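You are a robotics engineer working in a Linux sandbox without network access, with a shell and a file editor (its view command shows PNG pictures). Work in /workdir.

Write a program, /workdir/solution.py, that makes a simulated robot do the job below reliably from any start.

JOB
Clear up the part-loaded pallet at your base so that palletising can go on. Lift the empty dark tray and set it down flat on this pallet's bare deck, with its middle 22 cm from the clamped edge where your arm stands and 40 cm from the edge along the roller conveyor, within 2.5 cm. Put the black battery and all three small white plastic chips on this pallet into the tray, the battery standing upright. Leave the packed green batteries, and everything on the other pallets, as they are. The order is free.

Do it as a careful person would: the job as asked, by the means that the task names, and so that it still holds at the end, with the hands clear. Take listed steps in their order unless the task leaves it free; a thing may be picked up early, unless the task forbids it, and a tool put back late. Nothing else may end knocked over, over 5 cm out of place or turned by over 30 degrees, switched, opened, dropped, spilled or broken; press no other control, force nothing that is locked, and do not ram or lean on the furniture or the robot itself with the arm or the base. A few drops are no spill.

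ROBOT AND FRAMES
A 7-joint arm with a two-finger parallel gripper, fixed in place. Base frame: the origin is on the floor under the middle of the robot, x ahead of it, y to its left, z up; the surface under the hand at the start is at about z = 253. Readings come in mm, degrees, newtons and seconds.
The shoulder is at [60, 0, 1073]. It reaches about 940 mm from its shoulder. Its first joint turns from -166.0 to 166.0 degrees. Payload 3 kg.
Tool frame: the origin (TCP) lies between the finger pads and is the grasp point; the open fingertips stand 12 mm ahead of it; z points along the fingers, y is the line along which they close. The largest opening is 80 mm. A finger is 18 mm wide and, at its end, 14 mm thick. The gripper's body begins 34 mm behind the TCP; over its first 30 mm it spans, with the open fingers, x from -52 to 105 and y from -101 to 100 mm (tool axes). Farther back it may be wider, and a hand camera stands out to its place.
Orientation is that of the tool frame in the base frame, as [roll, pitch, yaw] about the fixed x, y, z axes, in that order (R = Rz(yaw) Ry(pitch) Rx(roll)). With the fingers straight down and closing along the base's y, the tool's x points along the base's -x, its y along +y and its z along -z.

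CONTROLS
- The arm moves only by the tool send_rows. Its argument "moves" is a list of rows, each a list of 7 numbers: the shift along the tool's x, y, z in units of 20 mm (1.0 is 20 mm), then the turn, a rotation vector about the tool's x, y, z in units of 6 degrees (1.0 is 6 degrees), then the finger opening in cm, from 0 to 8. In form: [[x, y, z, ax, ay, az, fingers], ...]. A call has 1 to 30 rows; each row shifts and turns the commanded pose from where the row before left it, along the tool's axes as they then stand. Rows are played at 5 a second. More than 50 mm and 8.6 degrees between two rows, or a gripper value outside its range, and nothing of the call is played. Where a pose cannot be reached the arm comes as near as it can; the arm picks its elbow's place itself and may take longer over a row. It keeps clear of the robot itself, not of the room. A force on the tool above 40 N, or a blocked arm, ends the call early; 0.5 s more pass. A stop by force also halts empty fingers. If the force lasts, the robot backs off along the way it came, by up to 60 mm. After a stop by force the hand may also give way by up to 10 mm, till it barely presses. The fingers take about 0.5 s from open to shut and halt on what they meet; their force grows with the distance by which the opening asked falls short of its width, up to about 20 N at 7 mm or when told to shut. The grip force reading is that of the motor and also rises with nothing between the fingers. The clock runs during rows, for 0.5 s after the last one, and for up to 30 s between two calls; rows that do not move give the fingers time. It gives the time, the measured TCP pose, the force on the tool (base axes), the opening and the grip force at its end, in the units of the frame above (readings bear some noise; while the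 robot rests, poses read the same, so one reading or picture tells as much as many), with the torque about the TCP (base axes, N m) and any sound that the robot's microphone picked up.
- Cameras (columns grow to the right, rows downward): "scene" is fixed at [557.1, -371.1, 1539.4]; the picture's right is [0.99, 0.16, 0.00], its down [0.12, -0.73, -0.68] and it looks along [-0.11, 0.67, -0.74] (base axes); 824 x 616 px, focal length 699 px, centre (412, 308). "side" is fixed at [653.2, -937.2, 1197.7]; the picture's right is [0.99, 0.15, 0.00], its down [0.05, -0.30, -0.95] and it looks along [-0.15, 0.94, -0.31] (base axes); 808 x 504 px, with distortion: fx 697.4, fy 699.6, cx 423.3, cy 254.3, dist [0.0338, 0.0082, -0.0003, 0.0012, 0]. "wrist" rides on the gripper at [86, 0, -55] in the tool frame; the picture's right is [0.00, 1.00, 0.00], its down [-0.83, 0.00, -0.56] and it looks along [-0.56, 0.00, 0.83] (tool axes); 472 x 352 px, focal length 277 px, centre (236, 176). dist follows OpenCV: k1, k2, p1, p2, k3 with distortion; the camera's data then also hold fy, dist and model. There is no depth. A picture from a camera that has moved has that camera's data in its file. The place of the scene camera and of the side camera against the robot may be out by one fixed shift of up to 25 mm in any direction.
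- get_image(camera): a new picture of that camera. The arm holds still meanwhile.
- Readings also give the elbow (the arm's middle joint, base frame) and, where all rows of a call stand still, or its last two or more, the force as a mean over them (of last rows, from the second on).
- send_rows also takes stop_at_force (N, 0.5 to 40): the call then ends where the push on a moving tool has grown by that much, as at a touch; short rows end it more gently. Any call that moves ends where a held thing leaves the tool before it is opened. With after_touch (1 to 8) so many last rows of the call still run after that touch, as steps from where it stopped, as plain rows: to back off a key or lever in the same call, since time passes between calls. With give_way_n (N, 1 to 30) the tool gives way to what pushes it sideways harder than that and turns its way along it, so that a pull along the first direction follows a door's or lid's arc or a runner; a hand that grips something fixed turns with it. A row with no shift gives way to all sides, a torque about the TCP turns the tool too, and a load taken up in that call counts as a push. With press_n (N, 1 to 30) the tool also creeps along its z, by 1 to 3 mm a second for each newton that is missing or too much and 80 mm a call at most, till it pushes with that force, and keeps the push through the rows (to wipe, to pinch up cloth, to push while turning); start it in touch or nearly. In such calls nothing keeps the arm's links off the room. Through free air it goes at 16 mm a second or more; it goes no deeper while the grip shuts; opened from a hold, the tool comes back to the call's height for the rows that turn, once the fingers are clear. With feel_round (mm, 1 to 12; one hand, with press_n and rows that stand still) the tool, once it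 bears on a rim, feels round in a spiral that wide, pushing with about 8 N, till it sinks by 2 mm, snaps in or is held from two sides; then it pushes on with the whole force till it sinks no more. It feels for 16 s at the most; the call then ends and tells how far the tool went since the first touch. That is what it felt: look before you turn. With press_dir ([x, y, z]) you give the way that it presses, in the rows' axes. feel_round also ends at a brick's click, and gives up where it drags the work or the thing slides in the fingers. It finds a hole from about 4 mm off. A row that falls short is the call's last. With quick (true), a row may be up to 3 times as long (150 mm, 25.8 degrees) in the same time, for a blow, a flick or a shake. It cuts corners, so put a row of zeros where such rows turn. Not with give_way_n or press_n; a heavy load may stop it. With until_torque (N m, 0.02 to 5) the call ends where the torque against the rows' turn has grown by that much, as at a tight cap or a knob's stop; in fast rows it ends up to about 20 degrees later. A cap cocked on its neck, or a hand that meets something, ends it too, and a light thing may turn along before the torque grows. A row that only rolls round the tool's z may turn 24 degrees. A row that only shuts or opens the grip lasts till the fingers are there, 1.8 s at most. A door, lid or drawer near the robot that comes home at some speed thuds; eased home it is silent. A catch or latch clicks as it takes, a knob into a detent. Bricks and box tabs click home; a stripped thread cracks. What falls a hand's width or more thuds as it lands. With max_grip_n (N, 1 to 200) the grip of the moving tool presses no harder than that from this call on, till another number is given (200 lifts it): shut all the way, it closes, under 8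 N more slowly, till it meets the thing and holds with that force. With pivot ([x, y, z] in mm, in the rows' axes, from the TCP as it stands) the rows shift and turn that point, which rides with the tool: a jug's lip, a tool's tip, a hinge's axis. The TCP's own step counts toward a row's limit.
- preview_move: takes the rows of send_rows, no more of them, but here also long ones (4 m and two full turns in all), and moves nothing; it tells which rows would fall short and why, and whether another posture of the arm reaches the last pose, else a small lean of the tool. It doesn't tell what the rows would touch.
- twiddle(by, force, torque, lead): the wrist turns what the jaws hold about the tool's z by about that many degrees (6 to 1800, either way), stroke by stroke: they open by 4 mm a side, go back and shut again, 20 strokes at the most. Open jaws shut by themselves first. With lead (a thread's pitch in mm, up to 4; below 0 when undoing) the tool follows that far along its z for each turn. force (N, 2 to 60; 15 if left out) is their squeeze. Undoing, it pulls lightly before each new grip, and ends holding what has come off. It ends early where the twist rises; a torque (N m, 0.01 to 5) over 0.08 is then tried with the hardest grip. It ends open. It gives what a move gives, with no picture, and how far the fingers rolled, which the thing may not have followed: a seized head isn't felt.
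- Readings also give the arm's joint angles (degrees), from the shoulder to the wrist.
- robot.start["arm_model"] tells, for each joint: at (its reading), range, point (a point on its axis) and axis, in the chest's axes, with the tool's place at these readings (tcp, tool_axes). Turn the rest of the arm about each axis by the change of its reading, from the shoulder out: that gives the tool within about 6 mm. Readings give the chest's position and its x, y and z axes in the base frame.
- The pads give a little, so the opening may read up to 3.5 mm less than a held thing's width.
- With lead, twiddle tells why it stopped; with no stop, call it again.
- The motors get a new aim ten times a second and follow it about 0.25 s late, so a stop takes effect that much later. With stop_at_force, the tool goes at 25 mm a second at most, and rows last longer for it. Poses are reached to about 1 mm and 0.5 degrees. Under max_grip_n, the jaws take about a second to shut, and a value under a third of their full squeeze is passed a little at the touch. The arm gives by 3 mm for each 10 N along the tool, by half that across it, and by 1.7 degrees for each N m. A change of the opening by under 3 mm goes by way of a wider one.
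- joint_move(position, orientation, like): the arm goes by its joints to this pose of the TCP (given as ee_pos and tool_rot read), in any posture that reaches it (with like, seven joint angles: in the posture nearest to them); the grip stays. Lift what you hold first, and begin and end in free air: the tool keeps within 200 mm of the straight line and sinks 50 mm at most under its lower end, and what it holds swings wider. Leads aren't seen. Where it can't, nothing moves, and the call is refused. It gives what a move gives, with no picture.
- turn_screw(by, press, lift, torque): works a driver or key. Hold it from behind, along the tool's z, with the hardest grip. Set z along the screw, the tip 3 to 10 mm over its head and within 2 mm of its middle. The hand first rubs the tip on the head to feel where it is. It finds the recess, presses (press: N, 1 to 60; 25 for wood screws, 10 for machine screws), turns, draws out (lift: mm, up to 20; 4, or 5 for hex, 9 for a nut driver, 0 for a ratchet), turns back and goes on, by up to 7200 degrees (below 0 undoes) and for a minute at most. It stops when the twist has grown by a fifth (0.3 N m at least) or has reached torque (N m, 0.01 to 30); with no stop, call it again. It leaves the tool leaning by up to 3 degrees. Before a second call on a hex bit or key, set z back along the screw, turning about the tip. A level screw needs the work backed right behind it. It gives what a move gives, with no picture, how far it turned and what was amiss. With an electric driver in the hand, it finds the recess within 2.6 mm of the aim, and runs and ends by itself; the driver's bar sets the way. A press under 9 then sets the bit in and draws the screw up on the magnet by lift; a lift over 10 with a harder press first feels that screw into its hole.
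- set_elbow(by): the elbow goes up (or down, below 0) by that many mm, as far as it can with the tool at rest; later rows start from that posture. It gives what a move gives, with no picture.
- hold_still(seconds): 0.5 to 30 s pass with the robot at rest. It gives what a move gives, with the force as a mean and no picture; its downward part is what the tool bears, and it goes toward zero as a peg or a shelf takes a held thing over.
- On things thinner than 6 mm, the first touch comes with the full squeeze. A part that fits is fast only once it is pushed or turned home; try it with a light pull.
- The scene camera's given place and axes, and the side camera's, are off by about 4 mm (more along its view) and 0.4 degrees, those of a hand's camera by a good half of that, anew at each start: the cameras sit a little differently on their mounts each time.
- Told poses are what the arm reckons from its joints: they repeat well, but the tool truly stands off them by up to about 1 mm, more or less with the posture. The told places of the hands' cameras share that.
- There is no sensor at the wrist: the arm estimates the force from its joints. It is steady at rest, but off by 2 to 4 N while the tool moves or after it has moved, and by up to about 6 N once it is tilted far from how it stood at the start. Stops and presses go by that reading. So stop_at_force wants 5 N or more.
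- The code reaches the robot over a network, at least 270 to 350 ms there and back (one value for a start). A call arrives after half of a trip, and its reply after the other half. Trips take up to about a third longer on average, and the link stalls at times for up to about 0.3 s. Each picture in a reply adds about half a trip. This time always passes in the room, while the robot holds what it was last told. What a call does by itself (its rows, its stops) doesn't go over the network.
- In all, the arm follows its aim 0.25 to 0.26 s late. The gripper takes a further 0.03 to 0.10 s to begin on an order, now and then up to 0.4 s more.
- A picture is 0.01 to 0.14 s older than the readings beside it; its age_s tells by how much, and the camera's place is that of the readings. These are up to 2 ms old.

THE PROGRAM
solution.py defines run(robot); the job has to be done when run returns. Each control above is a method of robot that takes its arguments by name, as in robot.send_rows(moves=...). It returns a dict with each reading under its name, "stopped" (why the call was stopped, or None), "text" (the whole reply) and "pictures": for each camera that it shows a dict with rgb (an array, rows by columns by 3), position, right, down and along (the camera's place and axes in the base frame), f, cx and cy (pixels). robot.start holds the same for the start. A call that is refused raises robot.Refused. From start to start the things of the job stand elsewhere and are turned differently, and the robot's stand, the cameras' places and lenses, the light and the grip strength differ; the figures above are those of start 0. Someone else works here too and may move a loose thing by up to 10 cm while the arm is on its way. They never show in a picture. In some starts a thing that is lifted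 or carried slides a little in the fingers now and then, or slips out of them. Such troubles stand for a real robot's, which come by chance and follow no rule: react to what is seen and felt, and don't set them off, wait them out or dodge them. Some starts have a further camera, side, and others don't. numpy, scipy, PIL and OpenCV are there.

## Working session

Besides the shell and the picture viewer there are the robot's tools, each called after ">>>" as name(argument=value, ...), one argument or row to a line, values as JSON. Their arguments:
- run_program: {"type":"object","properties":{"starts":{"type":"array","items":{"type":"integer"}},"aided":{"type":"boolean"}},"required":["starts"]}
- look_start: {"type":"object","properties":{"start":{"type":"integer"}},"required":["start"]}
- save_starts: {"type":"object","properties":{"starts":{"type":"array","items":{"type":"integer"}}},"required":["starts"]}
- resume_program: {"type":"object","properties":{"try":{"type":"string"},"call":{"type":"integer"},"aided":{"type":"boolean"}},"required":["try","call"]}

Start 0 reads:
clock: 0.0
ee_pos: [407.7, 263.2, 998.9]
tool_rot: [180.0, 0.0, -180.0]
force: [0.0, 0.0, 0.0]
wrist_torque: [0.0, 0.0, 0.0]
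gripper_width: 80.1
finger_force: 0.0
joint angles: [36.3, -13.5, 0.8, 145.2, 0.2, 48.3, 36.9]
elbow: [63.8, 5.0, 1400.0]
chest position: [0.0, 0.1, 1072.9]
chest axes: [[1.0, 0.0, 0.0], [0.0, 1.0, 0.0], [0.0, 0.0, 1.0]]
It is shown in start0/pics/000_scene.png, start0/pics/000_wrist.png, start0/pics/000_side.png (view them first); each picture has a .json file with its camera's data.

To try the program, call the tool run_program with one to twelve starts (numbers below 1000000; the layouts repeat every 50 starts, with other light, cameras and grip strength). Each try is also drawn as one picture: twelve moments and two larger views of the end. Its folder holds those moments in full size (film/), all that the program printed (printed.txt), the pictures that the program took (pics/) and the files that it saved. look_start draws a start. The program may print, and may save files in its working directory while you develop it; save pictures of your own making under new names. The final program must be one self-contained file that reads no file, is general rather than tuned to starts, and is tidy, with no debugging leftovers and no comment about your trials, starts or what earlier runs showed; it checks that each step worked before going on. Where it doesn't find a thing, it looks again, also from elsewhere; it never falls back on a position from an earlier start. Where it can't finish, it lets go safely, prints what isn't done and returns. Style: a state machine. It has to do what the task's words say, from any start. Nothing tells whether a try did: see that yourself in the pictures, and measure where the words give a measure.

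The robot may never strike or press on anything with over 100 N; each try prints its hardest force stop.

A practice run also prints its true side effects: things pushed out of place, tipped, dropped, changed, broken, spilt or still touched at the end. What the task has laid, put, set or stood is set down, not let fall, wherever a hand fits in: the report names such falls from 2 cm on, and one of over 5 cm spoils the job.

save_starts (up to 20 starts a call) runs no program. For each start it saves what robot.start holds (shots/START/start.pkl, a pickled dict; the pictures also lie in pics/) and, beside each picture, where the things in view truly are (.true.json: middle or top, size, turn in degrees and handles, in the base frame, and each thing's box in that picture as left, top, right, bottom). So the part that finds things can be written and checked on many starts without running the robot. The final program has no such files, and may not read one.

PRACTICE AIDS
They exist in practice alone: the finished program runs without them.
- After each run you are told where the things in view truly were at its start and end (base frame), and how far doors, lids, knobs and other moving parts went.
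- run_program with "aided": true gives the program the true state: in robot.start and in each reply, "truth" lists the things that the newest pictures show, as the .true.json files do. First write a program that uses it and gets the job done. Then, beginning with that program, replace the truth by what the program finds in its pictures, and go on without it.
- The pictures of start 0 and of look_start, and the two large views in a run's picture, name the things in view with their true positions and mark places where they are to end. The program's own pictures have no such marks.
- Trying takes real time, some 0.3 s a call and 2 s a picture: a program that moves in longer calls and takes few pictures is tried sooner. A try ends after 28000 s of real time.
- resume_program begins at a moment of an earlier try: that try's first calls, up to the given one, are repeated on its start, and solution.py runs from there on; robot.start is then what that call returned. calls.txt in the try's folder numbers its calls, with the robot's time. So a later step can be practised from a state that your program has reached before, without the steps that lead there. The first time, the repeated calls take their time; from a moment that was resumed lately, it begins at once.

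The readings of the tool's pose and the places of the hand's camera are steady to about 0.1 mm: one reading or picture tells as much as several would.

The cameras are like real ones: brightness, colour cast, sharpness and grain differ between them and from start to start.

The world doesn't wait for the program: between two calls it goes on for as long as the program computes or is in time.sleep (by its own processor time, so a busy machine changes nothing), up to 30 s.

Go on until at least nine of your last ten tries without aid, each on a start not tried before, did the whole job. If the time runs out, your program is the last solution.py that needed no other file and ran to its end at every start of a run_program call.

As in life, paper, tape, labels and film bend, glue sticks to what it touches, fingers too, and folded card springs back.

```bash
cd /workdir; ls -laR . | head -50; cat start0/pics/*.json; nproc; free -g; python3 -c "import cv2, scipy, numpy; print(cv2.__version__, scipy.__version__, numpy.__version__)"
```

```text
.:
total 16
drwxr-xr-x  4 agent agent 4096 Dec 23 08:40 .
drwxr-xr-x 22 root  root  4096 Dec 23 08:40 ..
drwxr-xr-x  2 agent agent 4096 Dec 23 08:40 pics
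drwxr-xr-x  3 agent agent 4096 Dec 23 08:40 start0

./pics:
total 8
drwxr-xr-x 2 agent agent 4096 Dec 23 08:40 .
drwxr-xr-x 4 agent agent 4096 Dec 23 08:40 ..

./start0:
total 12
drwxr-xr-x 3 agent agent 4096 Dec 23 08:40 .
drwxr-xr-x 4 agent agent 4096 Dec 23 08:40 ..
drwxr-xr-x 2 agent agent 4096 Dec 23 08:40 pics

./start0/pics:
total 1664
drwxr-xr-x 2 agent agent   4096 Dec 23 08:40 .
drwxr-xr-x 3 agent agent   4096 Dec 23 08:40 ..
-rw-r--r-- 1 agent agent    196 Jan  1  1970 000_scene.json
-rw-r--r-- 1 agent agent 802383 Jan  1  1970 000_scene.png
-rw-r--r-- 1 agent agent    273 Jan  1  1970 000_side.json
-rw-r--r-- 1 agent agent 618597 Jan  1  1970 000_side.png
-rw-r--r-- 1 agent agent    195 Jan  1  1970 000_wrist.json
-rw-r--r-- 1 agent agent 256585 Jan  1  1970 000_wrist.png
{"position": [557.1, -371.1, 1539.4], "right": [0.9866, 0.1634, 0.0], "down": [0.1202, -0.7256, -0.6776], "along": [-0.1107, 0.6685, -0.7355], "f": 698.6, "cx": 412.0, "cy": 308.0, "age_s": 0.042}{"position": [653.2, -937.2, 1197.7], "right": [0.9881, 0.1538, 0.0], "down": [0.0472, -0.303, -0.9518], "along": [-0.1464, 0.9405, -0.3067], "f": 697.4, "cx": 423.3, "cy": 254.3, "fy": 699.6, "dist": [0.0338, 0.0082, -0.0003, 0.0012, 0], "model": "radial", "age_s": 0.052}{"position": [322.4, 262.6, 1053.4], "right": [0.0014, 1.0, -0.0005], "down": [0.8269, -0.0009, 0.5625], "along": [0.5625, -0.0013, -0.8269], "f": 277.1, "cx": 236.0, "cy": 176.0, "age_s": 0.041}2
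               total        used        free      shared  buff/cache   available
Mem:               3           0           3           0           0           3
Swap:              0           0           0
4.12.0 1.16.1 2.3.5
```

View /workdir/start0/pics/000_scene.png

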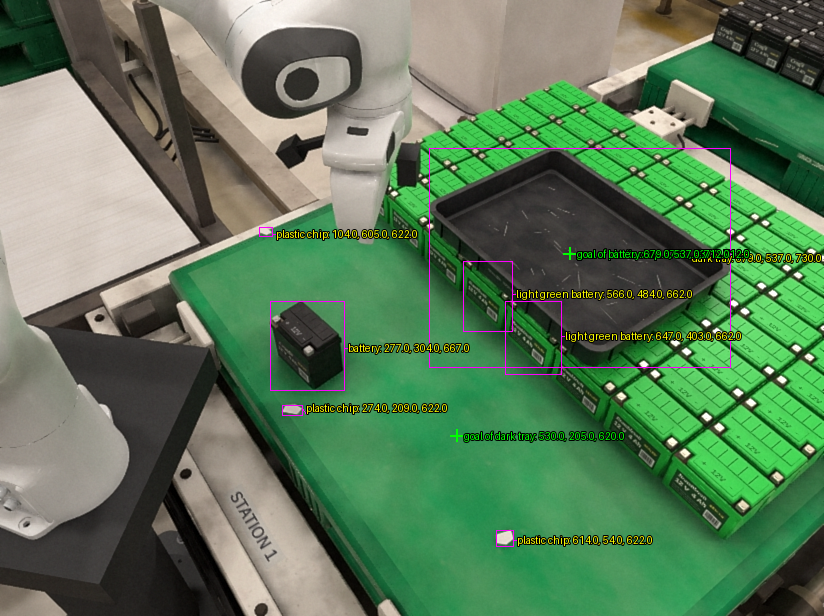

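View /workdir/start0/pics/000_wrist.png

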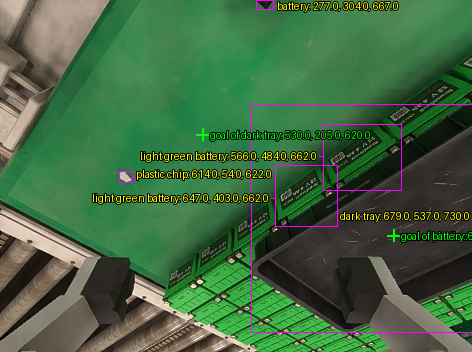

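View /workdir/start0/pics/000_side.png

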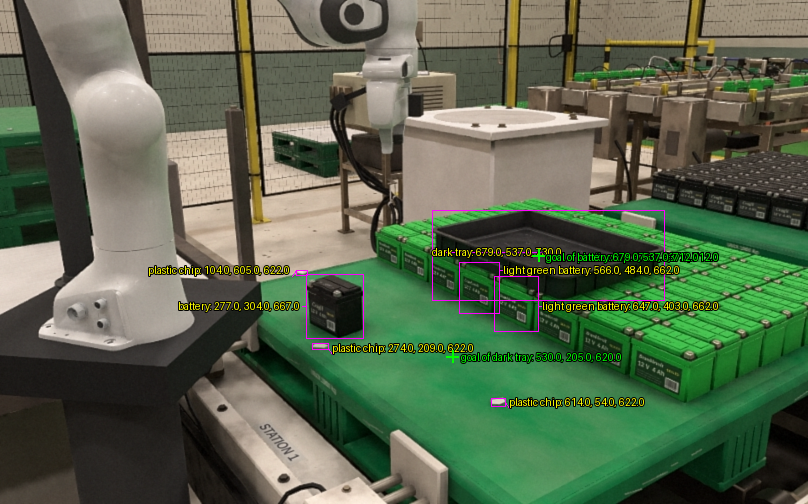

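>>> save_starts(
  starts=[0,1,2,3,4,5,6,7,8,9,10,11,12,13,14,15,16,17,18,19],
)

```text
shots/0: start.pkl, pics/000_scene.true.json, pics/000_wrist.true.json, pics/000_side.true.json
shots/1: start.pkl, pics/000_scene.true.json, pics/000_wrist.true.json, pics/000_side.true.json
shots/2: start.pkl, pics/000_scene.true.json, pics/000_wrist.true.json, pics/000_side.true.json
shots/3: start.pkl, pics/000_scene.true.json, pics/000_wrist.true.json, pics/000_side.true.json
shots/4: start.pkl, pics/000_scene.true.json, pics/000_wrist.true.json, pics/000_side.true.json
shots/5: start.pkl, pics/000_scene.true.json, pics/000_wrist.true.json, pics/000_side.true.json
shots/6: start.pkl, pics/000_scene.true.json, pics/000_wrist.true.json, pics/000_side.true.json
shots/7: start.pkl, pics/000_scene.true.json, pics/000_wrist.true.json, pics/000_side.true.json
shots/8: start.pkl, pics/000_scene.true.json, pics/000_wrist.true.json, pics/000_side.true.json
shots/9: start.pkl, pics/000_scene.true.json, pics/000_wrist.true.json, pics/000_side.true.json
shots/10: start.pkl, pics/000_scene.true.json, pics/000_wrist.true.json, pics/000_side.true.json
shots/11: start.pkl, pics/000_scene.true.json, pics/000_wrist.true.json, pics/000_side.true.json
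shots/12: start.pkl, pics/000_scene.true.json, pics/000_wrist.true.json, pics/000_side.true.json
shots/13: start.pkl, pics/000_scene.true.json, pics/000_wrist.true.json, pics/000_side.true.json
shots/14: start.pkl, pics/000_scene.true.json, pics/000_wrist.true.json, pics/000_side.true.json
shots/15: start.pkl, pics/000_scene.true.json, pics/000_wrist.true.json, pics/000_side.true.json
shots/16: start.pkl, pics/000_scene.true.json, pics/000_wrist.true.json, pics/000_side.true.json
shots/17: start.pkl, pics/000_scene.true.json, pics/000_wrist.true.json, pics/000_side.true.json
shots/18: start.pkl, pics/000_scene.true.json, pics/000_wrist.true.json, pics/000_side.true.json
shots/19: start.pkl, pics/000_scene.true.json, pics/000_wrist.true.json, pics/000_side.true.json
```

```bash
cd /workdir; ls -la shots/0 shots/0/pics; cat shots/0/pics/000_scene.true.json; echo; cat shots/0/pics/000_wrist.true.json; echo; python3 -c "
import pickle
d=pickle.load(open('shots/0/start.pkl','rb'))
for k,v in d.items():
    if k=='pictures':
        for c,p in v.items():
            print(c,{a:(b.shape if a=='rgb' else b) for a,b in p.items()})
    else: print(k,':',v)
"
```

```text
shots/0:
total 3184
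drwxr-xr-x  3 agent agent    4096 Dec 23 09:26 .
drwxr-xr-x 22 agent agent    4096 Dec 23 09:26 ..
drwxr-xr-x  2 agent agent    4096 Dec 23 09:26 pics
-rw-r--r--  1 agent agent 3246028 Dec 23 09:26 start.pkl

shots/0/pics:
total 1700
drwxr-xr-x 2 agent agent   4096 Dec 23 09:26 .
drwxr-xr-x 3 agent agent   4096 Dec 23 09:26 ..
-rw-r--r-- 1 agent agent    196 Jan  1  1970 000_scene.json
-rw-r--r-- 1 agent agent 821284 Jan  1  1970 000_scene.png
-rw-r--r-- 1 agent agent   1328 Jan  1  1970 000_scene.true.json
-rw-r--r-- 1 agent agent    273 Jan  1  1970 000_side.json
-rw-r--r-- 1 agent agent 629050 Jan  1  1970 000_side.png
-rw-r--r-- 1 agent agent   1328 Jan  1  1970 000_side.true.json
-rw-r--r-- 1 agent agent    195 Jan  1  1970 000_wrist.json
-rw-r--r-- 1 agent agent 252259 Jan  1  1970 000_wrist.png
-rw-r--r-- 1 agent agent   1266 Jan  1  1970 000_wrist.true.json
{"time_s": 0.0, "things": [{"name": "dark tray", "centre": [679.0, 537.0, 730.0], "size": [416.0, 310.0, 50.0], "yaw": -45.0, "tilt": 0, "foot_top_z": [705.0, 755.0], "box": [429, 148, 730, 367]}, {"name": "near left pallet", "top": [441.0, 252.0, 620.0], "size": [840.0, 320.0], "yaw": -45.0}, {"name": "plastic chip", "centre": [274.0, 209.0, 622.0], "size": [29.0, 18.0, 4.0], "yaw": 5.0, "tilt": 0, "foot_top_z": [620.0, 624.0], "box": [282, 405, 302, 415]}, {"name": "plastic chip", "centre": [614.0, 54.0, 622.0], "size": [26.0, 18.0, 4.0], "yaw": -145.0, "tilt": 0, "foot_top_z": [620.0, 624.0], "box": [496, 530, 513, 546]}, {"name": "plastic chip", "centre": [104.0, 605.0, 622.0], "size": [29.0, 18.0, 4.0], "yaw": 151.0, "tilt": 0, "foot_top_z": [620.0, 624.0], "box": [259, 227, 272, 236]}, {"name": "battery", "centre": [277.0, 304.0, 667.0], "size": [103.0, 65.0, 94.0], "yaw": -38.0, "tilt": 0, "foot_top_z":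 [620.0, 714.0], "box": [270, 301, 344, 390]}, {"name": "light green battery", "centre": [566.0, 484.0, 662.0], "size": [112.0, 69.0, 85.0], "yaw": -45.0, "tilt": 0, "foot_top_z": [620.0, 705.0], "box": [463, 261, 512, 331]}, {"name": "light green battery", "centre": [647.0, 403.0, 662.0], "size": [112.0, 69.0, 85.0], "yaw": -45.0, "tilt": 0, "foot_top_z": [620.0, 705.0], "box": [505, 301, 561, 374]}]}
{"time_s": 0.0, "things": [{"name": "dark tray", "centre": [679.0, 537.0, 730.0], "size": [416.0, 310.0, 50.0], "yaw": -45.0, "tilt": 0, "foot_top_z": [705.0, 755.0], "box": [251, 104, 472, 332]}, {"name": "near left pallet", "top": [441.0, 252.0, 620.0], "size": [840.0, 320.0], "yaw": -45.0}, {"name": "plastic chip", "centre": [274.0, 209.0, 622.0], "size": [29.0, 18.0, 4.0], "yaw": 5.0, "tilt": 0, "foot_top_z": [620.0, 624.0]}, {"name": "plastic chip", "centre": [614.0, 54.0, 622.0], "size": [26.0, 18.0, 4.0], "yaw": -145.0, "tilt": 0, "foot_top_z": [620.0, 624.0], "box": [119, 171, 132, 182]}, {"name": "plastic chip", "centre": [104.0, 605.0, 622.0], "size": [29.0, 18.0, 4.0], "yaw": 151.0, "tilt": 0, "foot_top_z": [620.0, 624.0]}, {"name": "battery", "centre": [277.0, 304.0, 667.0], "size": [103.0, 65.0, 94.0], "yaw": -38.0, "tilt": 0, "foot_top_z": [620.0, 714.0], "box": [256, 0, 273, 9]}, {"name": "light green battery", "centre": [566.0, 484.0, 662.0], "size": [112.0, 69.0, 85.0], "yaw": -45.0, "tilt": 0, "foot_top_z": [620.0, 705.0], "box": [323, 124, 401, 190]}, {"name": "light green battery", "centre": [647.0, 403.0, 662.0], "size": [112.0, 69.0, 85.0], "yaw": -45.0, "tilt": 0, "foot_top_z": [620.0, 705.0], "box": [275, 165, 337, 226]}]}
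stopped : None
text : clock: 0.0
ee_pos: [407.7, 263.2, 998.9]
tool_rot: [180.0, 0.0, -180.0]
force: [0.0, 0.0, 0.0]
wrist_torque: [0.0, 0.0, 0.0]
gripper_width: 80.1
finger_force: 0.0
joint angles: [36.3, -13.5, 0.8, 145.2, 0.2, 48.3, 36.9]
elbow: [63.8, 5.0, 1400.0]
chest position: [0.0, 0.1, 1072.9]
chest axes: [[1.0, 0.0, 0.0], [0.0, 1.0, 0.0], [0.0, 0.0, 1.0]]
clock : 0.0
ee_pos : [407.7, 263.2, 998.9]
tool_rot : [180.0, 0.0, -180.0]
force : [0.0, 0.0, 0.0]
wrist_torque : [0.0, 0.0, 0.0]
gripper_width : 80.1
finger_force : 0.0
joint angles : [36.3, -13.5, 0.8, 145.2, 0.2, 48.3, 36.9]
elbow : [63.8, 5.0, 1400.0]
chest position : [0.0, 0.1, 1072.9]
chest axes : [[1.0, 0.0, 0.0], [0.0, 1.0, 0.0], [0.0, 0.0, 1.0]]
scene {'position': array([ 557.1, -371.1, 1539.4]), 'right': array([0.9866, 0.1634, 0.    ]), 'down': array([ 0.1202, -0.7256, -0.6776]), 'along': array([-0.1107,  0.6685, -0.7355]), 'f': 698.6, 'cx': 412.0, 'cy': 308.0, 'age_s': 0.042, 'rgb': (616, 824, 3)}
wrist {'position': array([ 322.4,  262.6, 1053.4]), 'right': array([ 1.4e-03,  1.0e+00, -5.0e-04]), 'down': array([ 0.8269, -0.0009,  0.5625]), 'along': array([ 0.5625, -0.0013, -0.8269]), 'f': 277.1, 'cx': 236.0, 'cy': 176.0, 'age_s': 0.041, 'rgb': (352, 472, 3)}
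side {'position': array([ 653.2, -937.2, 1197.7]), 'right': array([0.9881, 0.1538, 0.    ]), 'down': array([ 0.0472, -0.303 , -0.9518]), 'along': array([-0.1464,  0.9405, -0.3067]), 'f': 697.4, 'cx': 423.3, 'cy': 254.3, 'fy': 699.6, 'dist': array([ 0.0338,  0.0082, -0.0003,  0.0012,  0.    ]), 'model': 'radial', 'age_s': 0.052, 'rgb': (504, 808, 3)}
arm_model : {'at': [36.29, -13.54, 0.83, 145.2, 0.25, 48.34, 36.92], 'range': [[-164.0, 164.0], [-99.0, 99.0], [-164.0, 164.0], [6.0, 174.0], [-164.0, 164.0], [-33.0, 179.0], [-209.0, 119.0]], 'point': [[60.0, 0.0, 0.0], [60.0, 0.0, 0.0], [0.4, -43.8, 307.2], [64.3, 4.6, 326.5], [337.3, 210.2, 132.9], [337.3, 210.2, 132.9], [407.6, 263.1, 25.9]], 'axis': [[0.0, 0.0, 1.0], [-0.5919, 0.806, 0.0], [-0.1887, -0.1386, 0.9722], [-0.6031, 0.7976, -0.0034], [0.5973, 0.4488, -0.6647], [-0.6008, 0.7994, -0.0002], [0.0001, -0.0001, -1.0]], 'slides': [False, False, False, False, False, False, False], 'tcp': [407.6, 263.1, -74.1], 'tool_axes': [[-1.0, -0.0002, -0.0001], [-0.0002, 1.0, -0.0001], [0.0001, -0.0001, -1.0]]}
```

View /workdir/shots/0/pics/000_scene.png

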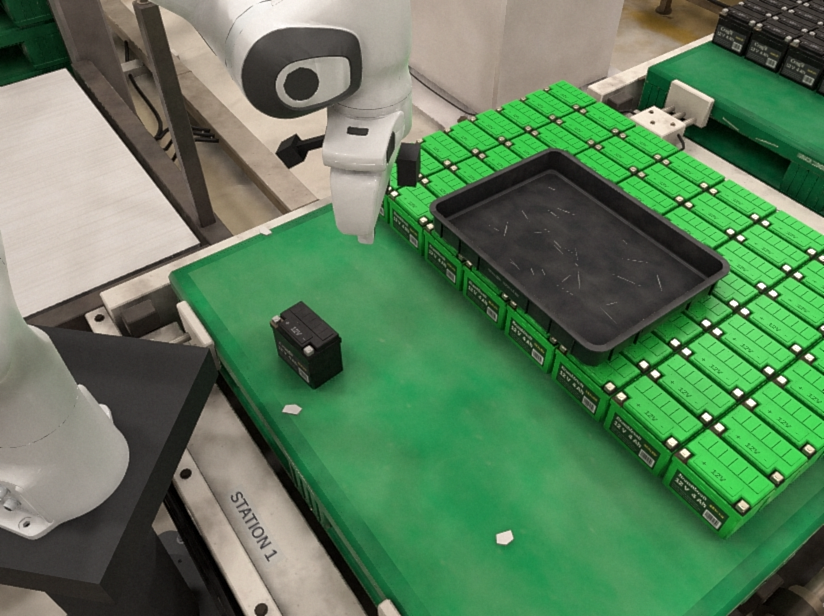

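```bash
cd /workdir; python3 -c "
import pickle, json, numpy as np, cv2
for s in range(20):
    d=pickle.load(open(f'shots/{s}/start.pkl','rb'))
    t=json.load(open(f'shots/{s}/pics/000_scene.true.json'))
    print('==',s,d['ee_pos'],d['tool_rot'],d['chest position'],list(d['pictures']),d['pictures']['scene']['position'],d['pictures']['scene']['f'],d['pictures']['scene']['rgb'].shape,d['pictures']['wrist']['f'],d['pictures']['wrist']['rgb'].shape, d['pictures']['wrist'].get('dist'), d['pictures']['scene'].get('dist'))
    for th in t['things']:
        if 'green' in th['name']: continue
        print('   ',th['name'],th.get('centre',th.get('top')),th['size'],th['yaw'],th.get('tilt'),'box' in th)
ims=[cv2.imread(f'shots/{s}/pics/000_scene.png') for s in range(20)]
for k in range(0,20,4):
    a=[cv2.resize(i,(824,616)) for i in ims[k:k+4]]
    cv2.imwrite(f'pics/m{k}.png',np.vstack([np.hstack(a[:2]),np.hstack(a[2:])]))
"
```

```text
== 0 [407.7, 263.2, 998.9] [180.0, 0.0, -180.0] [0.0, 0.1, 1072.9] ['scene', 'wrist', 'side'] [ 557.1 -371.1 1539.4] 698.6 (616, 824, 3) 277.1 (352, 472, 3) None None
    dark tray [679.0, 537.0, 730.0] [416.0, 310.0, 50.0] -45.0 0 True
    near left pallet [441.0, 252.0, 620.0] [840.0, 320.0] -45.0 None False
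    plastic chip [274.0, 209.0, 622.0] [29.0, 18.0, 4.0] 5.0 0 True
    plastic chip [614.0, 54.0, 622.0] [26.0, 18.0, 4.0] -145.0 0 True
    plastic chip [104.0, 605.0, 622.0] [29.0, 18.0, 4.0] 151.0 0 True
    battery [277.0, 304.0, 667.0] [103.0, 65.0, 94.0] -38.0 0 True
== 1 [477.6, 67.3, 1026.9] [-180.0, 0.0, 179.9] [0.1, -0.0, 1073.3] ['scene', 'wrist', 'side'] [-204.6  737.  1892.8] 846.2 (616, 824, 3) 277.1 (352, 472, 3) None None
    dark tray [679.0, 537.0, 730.0] [416.0, 310.0, 50.0] -45.0 0 True
    near left pallet [441.0, 252.0, 620.0] [840.0, 320.0] -45.0 None False
    plastic chip [266.0, 635.0, 622.0] [29.0, 18.0, 4.0] -23.0 0 True
    plastic chip [598.0, 72.0, 622.0] [26.0, 18.0, 4.0] 16.0 0 True
    plastic chip [130.0, 416.0, 622.0] [29.0, 18.0, 4.0] 2.0 0 True
    battery [202.0, 481.0, 667.0] [103.0, 65.0, 94.0] 19.0 0 True
== 2 [433.2, 218.1, 965.6] [180.0, 0.0, -180.0] [0.0, 0.1, 1073.1] ['scene', 'wrist', 'side'] [1074.9  671.5 1623.2] 620.8 (616, 824, 3) 277.1 (352, 472, 3) None None
    dark tray [714.0, 573.0, 730.0] [416.0, 310.0, 50.0] -45.0 0 True
    near left pallet [477.0, 287.0, 620.0] [840.0, 320.0] -45.0 None False
    plastic chip [372.0, 372.0, 622.0] [29.0, 18.0, 4.0] -94.0 0 True
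    plastic chip [501.0, 190.0, 622.0] [26.0, 18.0, 4.0] 161.0 0 True
    plastic chip [178.0, 574.0, 622.0] [29.0, 18.0, 4.0] -33.0 0 True
    battery [109.0, 518.0, 667.0] [103.0, 65.0, 94.0] 171.0 0 True
== 3 [472.5, -23.4, 1036.4] [-179.9, 0.0, -179.9] [0.0, -0.2, 1073.1] ['scene', 'wrist', 'side'] [1291.9  -32.5 1456.3] 677.3 (616, 824, 3) 277.1 (352, 472, 3) None None
    dark tray [749.0, 467.0, 730.0] [416.0, 310.0, 50.0] -45.0 0 True
    near left pallet [512.0, 181.0, 620.0] [840.0, 320.0] -45.0 None False
    plastic chip [529.0, 173.0, 622.0] [29.0, 18.0, 4.0] -5.0 0 True
    plastic chip [587.0, 113.0, 622.0] [26.0, 18.0, 4.0] 39.0 0 True
    plastic chip [375.0, 472.0, 622.0] [29.0, 18.0, 4.0] 64.0 0 True
    battery [237.0, 453.0, 667.0] [103.0, 65.0, 94.0] 115.0 0 True
== 4 [462.4, 287.2, 1044.4] [180.0, 0.0, 180.0] [-0.1, -0.0, 1072.9] ['scene', 'wrist', 'side'] [1234.3  263.5 1590.5] 701.3 (616, 824, 3) 277.1 (352, 472, 3) None None
    dark tray [750.0, 467.0, 730.0] [416.0, 310.0, 50.0] -45.0 0 True
    near left pallet [512.0, 181.0, 620.0] [840.0, 320.0] -45.0 None False
    plastic chip [495.0, 255.0, 622.0] [29.0, 18.0, 4.0] 105.0 0 True
    plastic chip [554.0, 186.0, 622.0] [26.0, 18.0, 4.0] 45.0 0 True
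    plastic chip [276.0, 530.0, 622.0] [29.0, 18.0, 4.0] 126.0 0 True
    battery [203.0, 452.0, 667.0] [103.0, 65.0, 94.0] -159.0 0 True
== 5 [462.9, 145.2, 1033.8] [-180.0, 0.0, 180.0] [0.0, 0.0, 1073.0] ['scene', 'wrist', 'side'] [-292.1  530.8 1506.1] 586.6 (616, 824, 3) 277.1 (352, 472, 3) None None
    dark tray [643.0, 573.0, 730.0] [416.0, 310.0, 50.0] -45.0 0 True
    near left pallet [406.0, 287.0, 620.0] [840.0, 320.0] -45.0 None False
    plastic chip [106.0, 373.0, 622.0] [29.0, 18.0, 4.0] -13.0 0 True
    plastic chip [621.0, -4.0, 622.0] [26.0, 18.0, 4.0] 34.0 0 True
    plastic chip [44.0, 591.0, 622.0] [29.0, 18.0, 4.0] 102.0 0 True
    battery [93.0, 518.0, 667.0] [103.0, 65.0, 94.0] 37.0 0 True
== 6 [186.9, 450.7, 1040.8] [179.9, 0.0, -179.9] [-0.1, -0.0, 1072.8] ['scene', 'wrist', 'side'] [ 825.3 -438.9 1348.7] 672.0 (616, 824, 3) 277.1 (352, 472, 3) None None
    dark tray [679.0, 538.0, 730.0] [416.0, 310.0, 50.0] -45.0 0 True
    near left pallet [441.0, 252.0, 620.0] [840.0, 320.0] -45.0 None False
    plastic chip [501.0, 292.0, 622.0] [29.0, 18.0, 4.0] -145.0 0 True
    plastic chip [484.0, 19.0, 622.0] [26.0, 18.0, 4.0] -136.0 0 True
    plastic chip [257.0, 635.0, 622.0] [29.0, 18.0, 4.0] -38.0 0 True
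    battery [286.0, 291.0, 667.0] [103.0, 65.0, 94.0] 73.0 0 True
== 7 [446.9, 299.5, 960.6] [180.0, 0.0, -180.0] [0.1, 0.0, 1072.9] ['scene', 'wrist', 'side'] [ 614.8 -983.  1442.4] 679.2 (616, 824, 3) 277.1 (352, 472, 3) None None
    dark tray [860.0, -100.0, 730.0] [416.0, 310.0, 50.0] -90.0 0 True
    near left pallet [490.0, -134.0, 620.0] [840.0, 320.0] -90.0 None False
    plastic chip [556.0, -49.0, 622.0] [29.0, 18.0, 4.0] -169.0 0 True
    plastic chip [533.0, -297.0, 622.0] [26.0, 18.0, 4.0] 92.0 0 True
    plastic chip [355.0, 341.0, 622.0] [29.0, 18.0, 4.0] 75.0 0 True
    battery [477.0, 126.0, 667.0] [103.0, 65.0, 94.0] 140.0 0 TrueTraceback (most recent call last):
  File "<string>", line 9, in <module>
    print('   ',th['name'],th.get('centre',th.get('top')),th['size'],th['yaw'],th.get('tilt'),'box' in th)
                                                          ~~^^^^^^^^
KeyError: 'size'
```

```bash
cd /workdir; python3 -c "
import pickle, json, numpy as np, cv2
for s in range(7,20):
    d=pickle.load(open(f'shots/{s}/start.pkl','rb'))
    t=json.load(open(f'shots/{s}/pics/000_scene.true.json'))
    print('==',s,d['ee_pos'],d['chest position'],list(d['pictures']),d['pictures']['scene']['position'],d['pictures']['scene']['f'],d['pictures']['wrist']['f'],d['pictures']['wrist'].get('dist'), d['pictures']['scene'].get('dist'))
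    for th in t['things']:
        if 'green' in th['name']: continue
        if 'size' not in th: print('   ',th); continue
        print('   ',th['name'],th.get('centre',th.get('top')),th['size'],th['yaw'],th.get('tilt'),'box' in th)
ims=[cv2.imread(f'shots/{s}/pics/000_scene.png') for s in range(20)]
for k in range(0,20,4):
    a=[cv2.resize(i,(824,616)) for i in ims[k:k+4]]
    cv2.imwrite(f'pics/m{k}.png',np.vstack([np.hstack(a[:2]),np.hstack(a[2:])]))
"
```

```text
== 7 [446.9, 299.5, 960.6] [0.1, 0.0, 1072.9] ['scene', 'wrist', 'side'] [ 614.8 -983.  1442.4] 679.2 277.1 None None
    dark tray [860.0, -100.0, 730.0] [416.0, 310.0, 50.0] -90.0 0 True
    near left pallet [490.0, -134.0, 620.0] [840.0, 320.0] -90.0 None False
    plastic chip [556.0, -49.0, 622.0] [29.0, 18.0, 4.0] -169.0 0 True
    plastic chip [533.0, -297.0, 622.0] [26.0, 18.0, 4.0] 92.0 0 True
    plastic chip [355.0, 341.0, 622.0] [29.0, 18.0, 4.0] 75.0 0 True
    battery [477.0, 126.0, 667.0] [103.0, 65.0, 94.0] 140.0 0 True
    {'name': 'pallet clamp', 'centre': [277.0, 210.0, 581.0], 'moves': 'slides', 'axis': [-1.0, 0.0, 0.0], 'now': -0.2, 'shut_open': [0.0, 45.0], 'box': [215, 205, 254, 258]}
== 8 [407.5, 383.1, 1008.6] [0.0, 0.1, 1073.1] ['scene', 'wrist', 'side'] [  57.3 1174.8 1328.9] 664.8 277.1 None None
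    dark tray [714.0, 573.0, 730.0] [416.0, 310.0, 50.0] -45.0 0 True
    near left pallet [477.0, 287.0, 620.0] [840.0, 320.0] -45.0 None False
    plastic chip [365.0, 470.0, 622.0] [29.0, 18.0, 4.0] -33.0 0 True
    plastic chip [606.0, 50.0, 622.0] [26.0, 18.0, 4.0] -111.0 0 True
    plastic chip [148.0, 646.0, 622.0] [29.0, 18.0, 4.0] -69.0 0 True
    battery [285.0, 310.0, 667.0] [103.0, 65.0, 94.0] -172.0 0 True
== 9 [358.4, 329.1, 1031.4] [0.1, -0.0, 1072.9] ['scene', 'wrist', 'side'] [ 641.2  982.3 1591.7] 802.0 277.1 None None
    dark tray [714.0, 502.0, 730.0] [416.0, 310.0, 50.0] -45.0 0 True
    near left pallet [477.0, 217.0, 620.0] [840.0, 320.0] -45.0 None False
    plastic chip [238.0, 545.0, 622.0] [29.0, 18.0, 4.0] 86.0 0 True
    plastic chip [568.0, 170.0, 622.0] [26.0, 18.0, 4.0] -140.0 0 True
    plastic chip [373.0, 533.0, 622.0] [29.0, 18.0, 4.0] 78.0 0 True
    battery [241.0, 443.0, 667.0] [103.0, 65.0, 94.0] -30.0 0 True
== 10 [378.7, 412.3, 1015.2] [-0.1, -0.2, 1072.8] ['scene', 'wrist', 'side'] [ 124.5  955.8 1451.2] 828.6 277.1 None None
    dark tray [714.0, 502.0, 730.0] [416.0, 310.0, 50.0] -45.0 0 True
    near left pallet [477.0, 216.0, 620.0] [840.0, 320.0] -45.0 None False
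    plastic chip [563.0, 308.0, 622.0] [29.0, 18.0, 4.0] 135.0 0 True
    plastic chip [655.0, 131.0, 622.0] [26.0, 18.0, 4.0] 165.0 0 True
    plastic chip [342.0, 498.0, 622.0] [29.0, 18.0, 4.0] -134.0 0 True
    battery [195.0, 291.0, 667.0] [103.0, 65.0, 94.0] -100.0 0 True
== 11 [537.6, -5.1, 1012.6] [-0.0, -0.3, 1072.9] ['scene', 'wrist', 'side'] [  88.2  574.3 1583.2] 665.6 277.1 None None
    dark tray [785.0, 432.0, 730.0] [416.0, 310.0, 50.0] -45.0 0 True
    near left pallet [547.0, 146.0, 620.0] [840.0, 320.0] -45.0 None False
    plastic chip [293.0, 178.0, 622.0] [29.0, 18.0, 4.0] 0.0 0 True
    plastic chip [736.0, 56.0, 622.0] [26.0, 18.0, 4.0] 108.0 0 True
    plastic chip [385.0, 575.0, 622.0] [29.0, 18.0, 4.0] 169.0 0 True
    battery [228.0, 270.0, 667.0] [103.0, 65.0, 94.0] -37.0 0 True
== 12 [430.4, 109.2, 1055.1] [0.1, 0.1, 1073.1] ['scene', 'wrist', 'side'] [-152.8  440.4 1511.7] 565.7 277.1 None None
    dark tray [714.0, 502.0, 730.0] [416.0, 310.0, 50.0] -45.0 0 True
    near left pallet [477.0, 216.0, 620.0] [840.0, 320.0] -45.0 None False
    plastic chip [387.0, 490.0, 622.0] [29.0, 18.0, 4.0] 6.0 0 True
    plastic chip [556.0, 95.0, 622.0] [26.0, 18.0, 4.0] 31.0 0 True
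    plastic chip [204.0, 592.0, 622.0] [29.0, 18.0, 4.0] 58.0 0 True
    battery [241.0, 439.0, 667.0] [103.0, 65.0, 94.0] -74.0 0 True
== 13 [493.2, 56.5, 1045.6] [0.1, -0.1, 1073.0] ['scene', 'wrist', 'side'] [ 600.3  707.3 1377.9] 703.0 277.1 None None
    dark tray [860.0, -100.0, 730.0] [416.0, 310.0, 50.0] -90.0 0 True
    near left pallet [490.0, -134.0, 620.0] [840.0, 320.0] -90.0 None False
    plastic chip [450.0, 10.0, 622.0] [29.0, 18.0, 4.0] -12.0 0 True
    plastic chip [323.0, -252.0, 622.0] [26.0, 18.0, 4.0] 79.0 0 True
    plastic chip [525.0, 279.0, 622.0] [29.0, 18.0, 4.0] -154.0 0 True
    battery [626.0, 155.0, 667.0] [103.0, 65.0, 94.0] -171.0 0 True
== 14 [289.7, 456.1, 993.4] [-0.2, 0.1, 1072.9] ['scene', 'wrist', 'side'] [1004.4 -195.9 1579.6] 629.3 277.1 None None
    dark tray [714.0, 502.0, 730.0] [416.0, 310.0, 50.0] -45.0 0 True
    near left pallet [477.0, 216.0, 620.0] [840.0, 320.0] -45.0 None False
    plastic chip [338.0, 529.0, 622.0] [29.0, 18.0, 4.0] -35.0 0 True
    plastic chip [723.0, -42.0, 622.0] [26.0, 18.0, 4.0] 95.0 0 True
    plastic chip [318.0, 444.0, 622.0] [29.0, 18.0, 4.0] -175.0 0 True
    battery [215.0, 332.0, 667.0] [103.0, 65.0, 94.0] 157.0 0 True
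== 15 [190.6, 355.8, 1057.6] [0.0, 0.0, 1073.0] ['scene', 'wrist', 'side'] [ 882.1 -262.  1554.6] 621.4 277.1 None None
    dark tray [714.0, 502.0, 730.0] [416.0, 310.0, 50.0] -45.0 0 True
    near left pallet [477.0, 217.0, 620.0] [840.0, 320.0] -45.0 None False
    plastic chip [372.0, 161.0, 622.0] [29.0, 18.0, 4.0] -39.0 0 True
    plastic chip [576.0, 62.0, 622.0] [26.0, 18.0, 4.0] 159.0 0 True
    plastic chip [284.0, 617.0, 622.0] [29.0, 18.0, 4.0] 117.0 0 True
    battery [307.0, 456.0, 667.0] [103.0, 65.0, 94.0] -165.0 0 True
== 16 [476.8, 207.2, 1060.8] [0.1, 0.0, 1073.1] ['scene', 'wrist', 'side'] [  31.6 1155.  1391.9] 618.6 277.1 None None
    dark tray [643.0, 573.0, 730.0] [416.0, 310.0, 50.0] -45.0 0 True
    near left pallet [406.0, 287.0, 620.0] [840.0, 320.0] -45.0 None False
    plastic chip [381.0, 449.0, 622.0] [29.0, 18.0, 4.0] -92.0 0 True
    plastic chip [501.0, -13.0, 622.0] [26.0, 18.0, 4.0] -148.0 0 True
    plastic chip [8.0, 562.0, 622.0] [29.0, 18.0, 4.0] 81.0 0 True
    battery [230.0, 619.0, 667.0] [103.0, 65.0, 94.0] -158.0 0 True
== 17 [480.1, -69.3, 1026.7] [0.1, -0.1, 1072.9] ['scene', 'wrist', 'side'] [-274.5 1012.  1670.1] 846.2 277.1 None None
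    dark tray [714.0, 502.0, 730.0] [416.0, 310.0, 50.0] -45.0 0 True
    near left pallet [477.0, 217.0, 620.0] [840.0, 320.0] -45.0 None False
    plastic chip [551.0, 333.0, 622.0] [29.0, 18.0, 4.0] 19.0 0 True
    plastic chip [520.0, 224.0, 622.0] [26.0, 18.0, 4.0] 85.0 0 True
    plastic chip [165.0, 463.0, 622.0] [29.0, 18.0, 4.0] -78.0 0 True
    battery [262.0, 303.0, 667.0] [103.0, 65.0, 94.0] -55.0 0 True
== 18 [123.3, 388.9, 970.4] [0.1, 0.0, 1073.1] ['scene', 'wrist', 'side'] [ 483.1 1061.3 1529.9] 647.6 277.1 None None
    dark tray [714.0, 502.0, 730.0] [416.0, 310.0, 50.0] -45.0 0 True
    near left pallet [477.0, 217.0, 620.0] [840.0, 320.0] -45.0 None False
    plastic chip [435.0, 483.0, 622.0] [29.0, 18.0, 4.0] 20.0 0 True
    plastic chip [371.0, 151.0, 622.0] [26.0, 18.0, 4.0] 106.0 0 True
    plastic chip [130.0, 446.0, 622.0] [29.0, 18.0, 4.0] -45.0 0 True
    battery [428.0, 310.0, 667.0] [103.0, 65.0, 94.0] -54.0 0 True
    {'name': 'pallet clamp', 'centre': [83.0, 309.0, 581.0], 'moves': 'slides', 'axis': [-0.71, -0.71, 0.0], 'now': -0.2, 'shut_open': [0.0, 45.0], 'box': [589, 345, 653, 390]}
== 19 [440.1, -151.2, 997.9] [0.0, 0.3, 1072.9] ['scene', 'wrist', 'side'] [ 552.2  739.9 1319.3] 676.8 277.1 None None
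    dark tray [860.0, -100.0, 730.0] [416.0, 310.0, 50.0] -90.0 0 True
    near left pallet [490.0, -134.0, 620.0] [840.0, 320.0] -90.0 None False
    plastic chip [362.0, -123.0, 622.0] [29.0, 18.0, 4.0] -34.0 0 True
    plastic chip [379.0, -340.0, 622.0] [26.0, 18.0, 4.0] -129.0 0 True
    plastic chip [561.0, 242.0, 622.0] [29.0, 18.0, 4.0] 98.0 0 True
    battery [448.0, 258.0, 667.0] [103.0, 65.0, 94.0] -105.0 0 True
```

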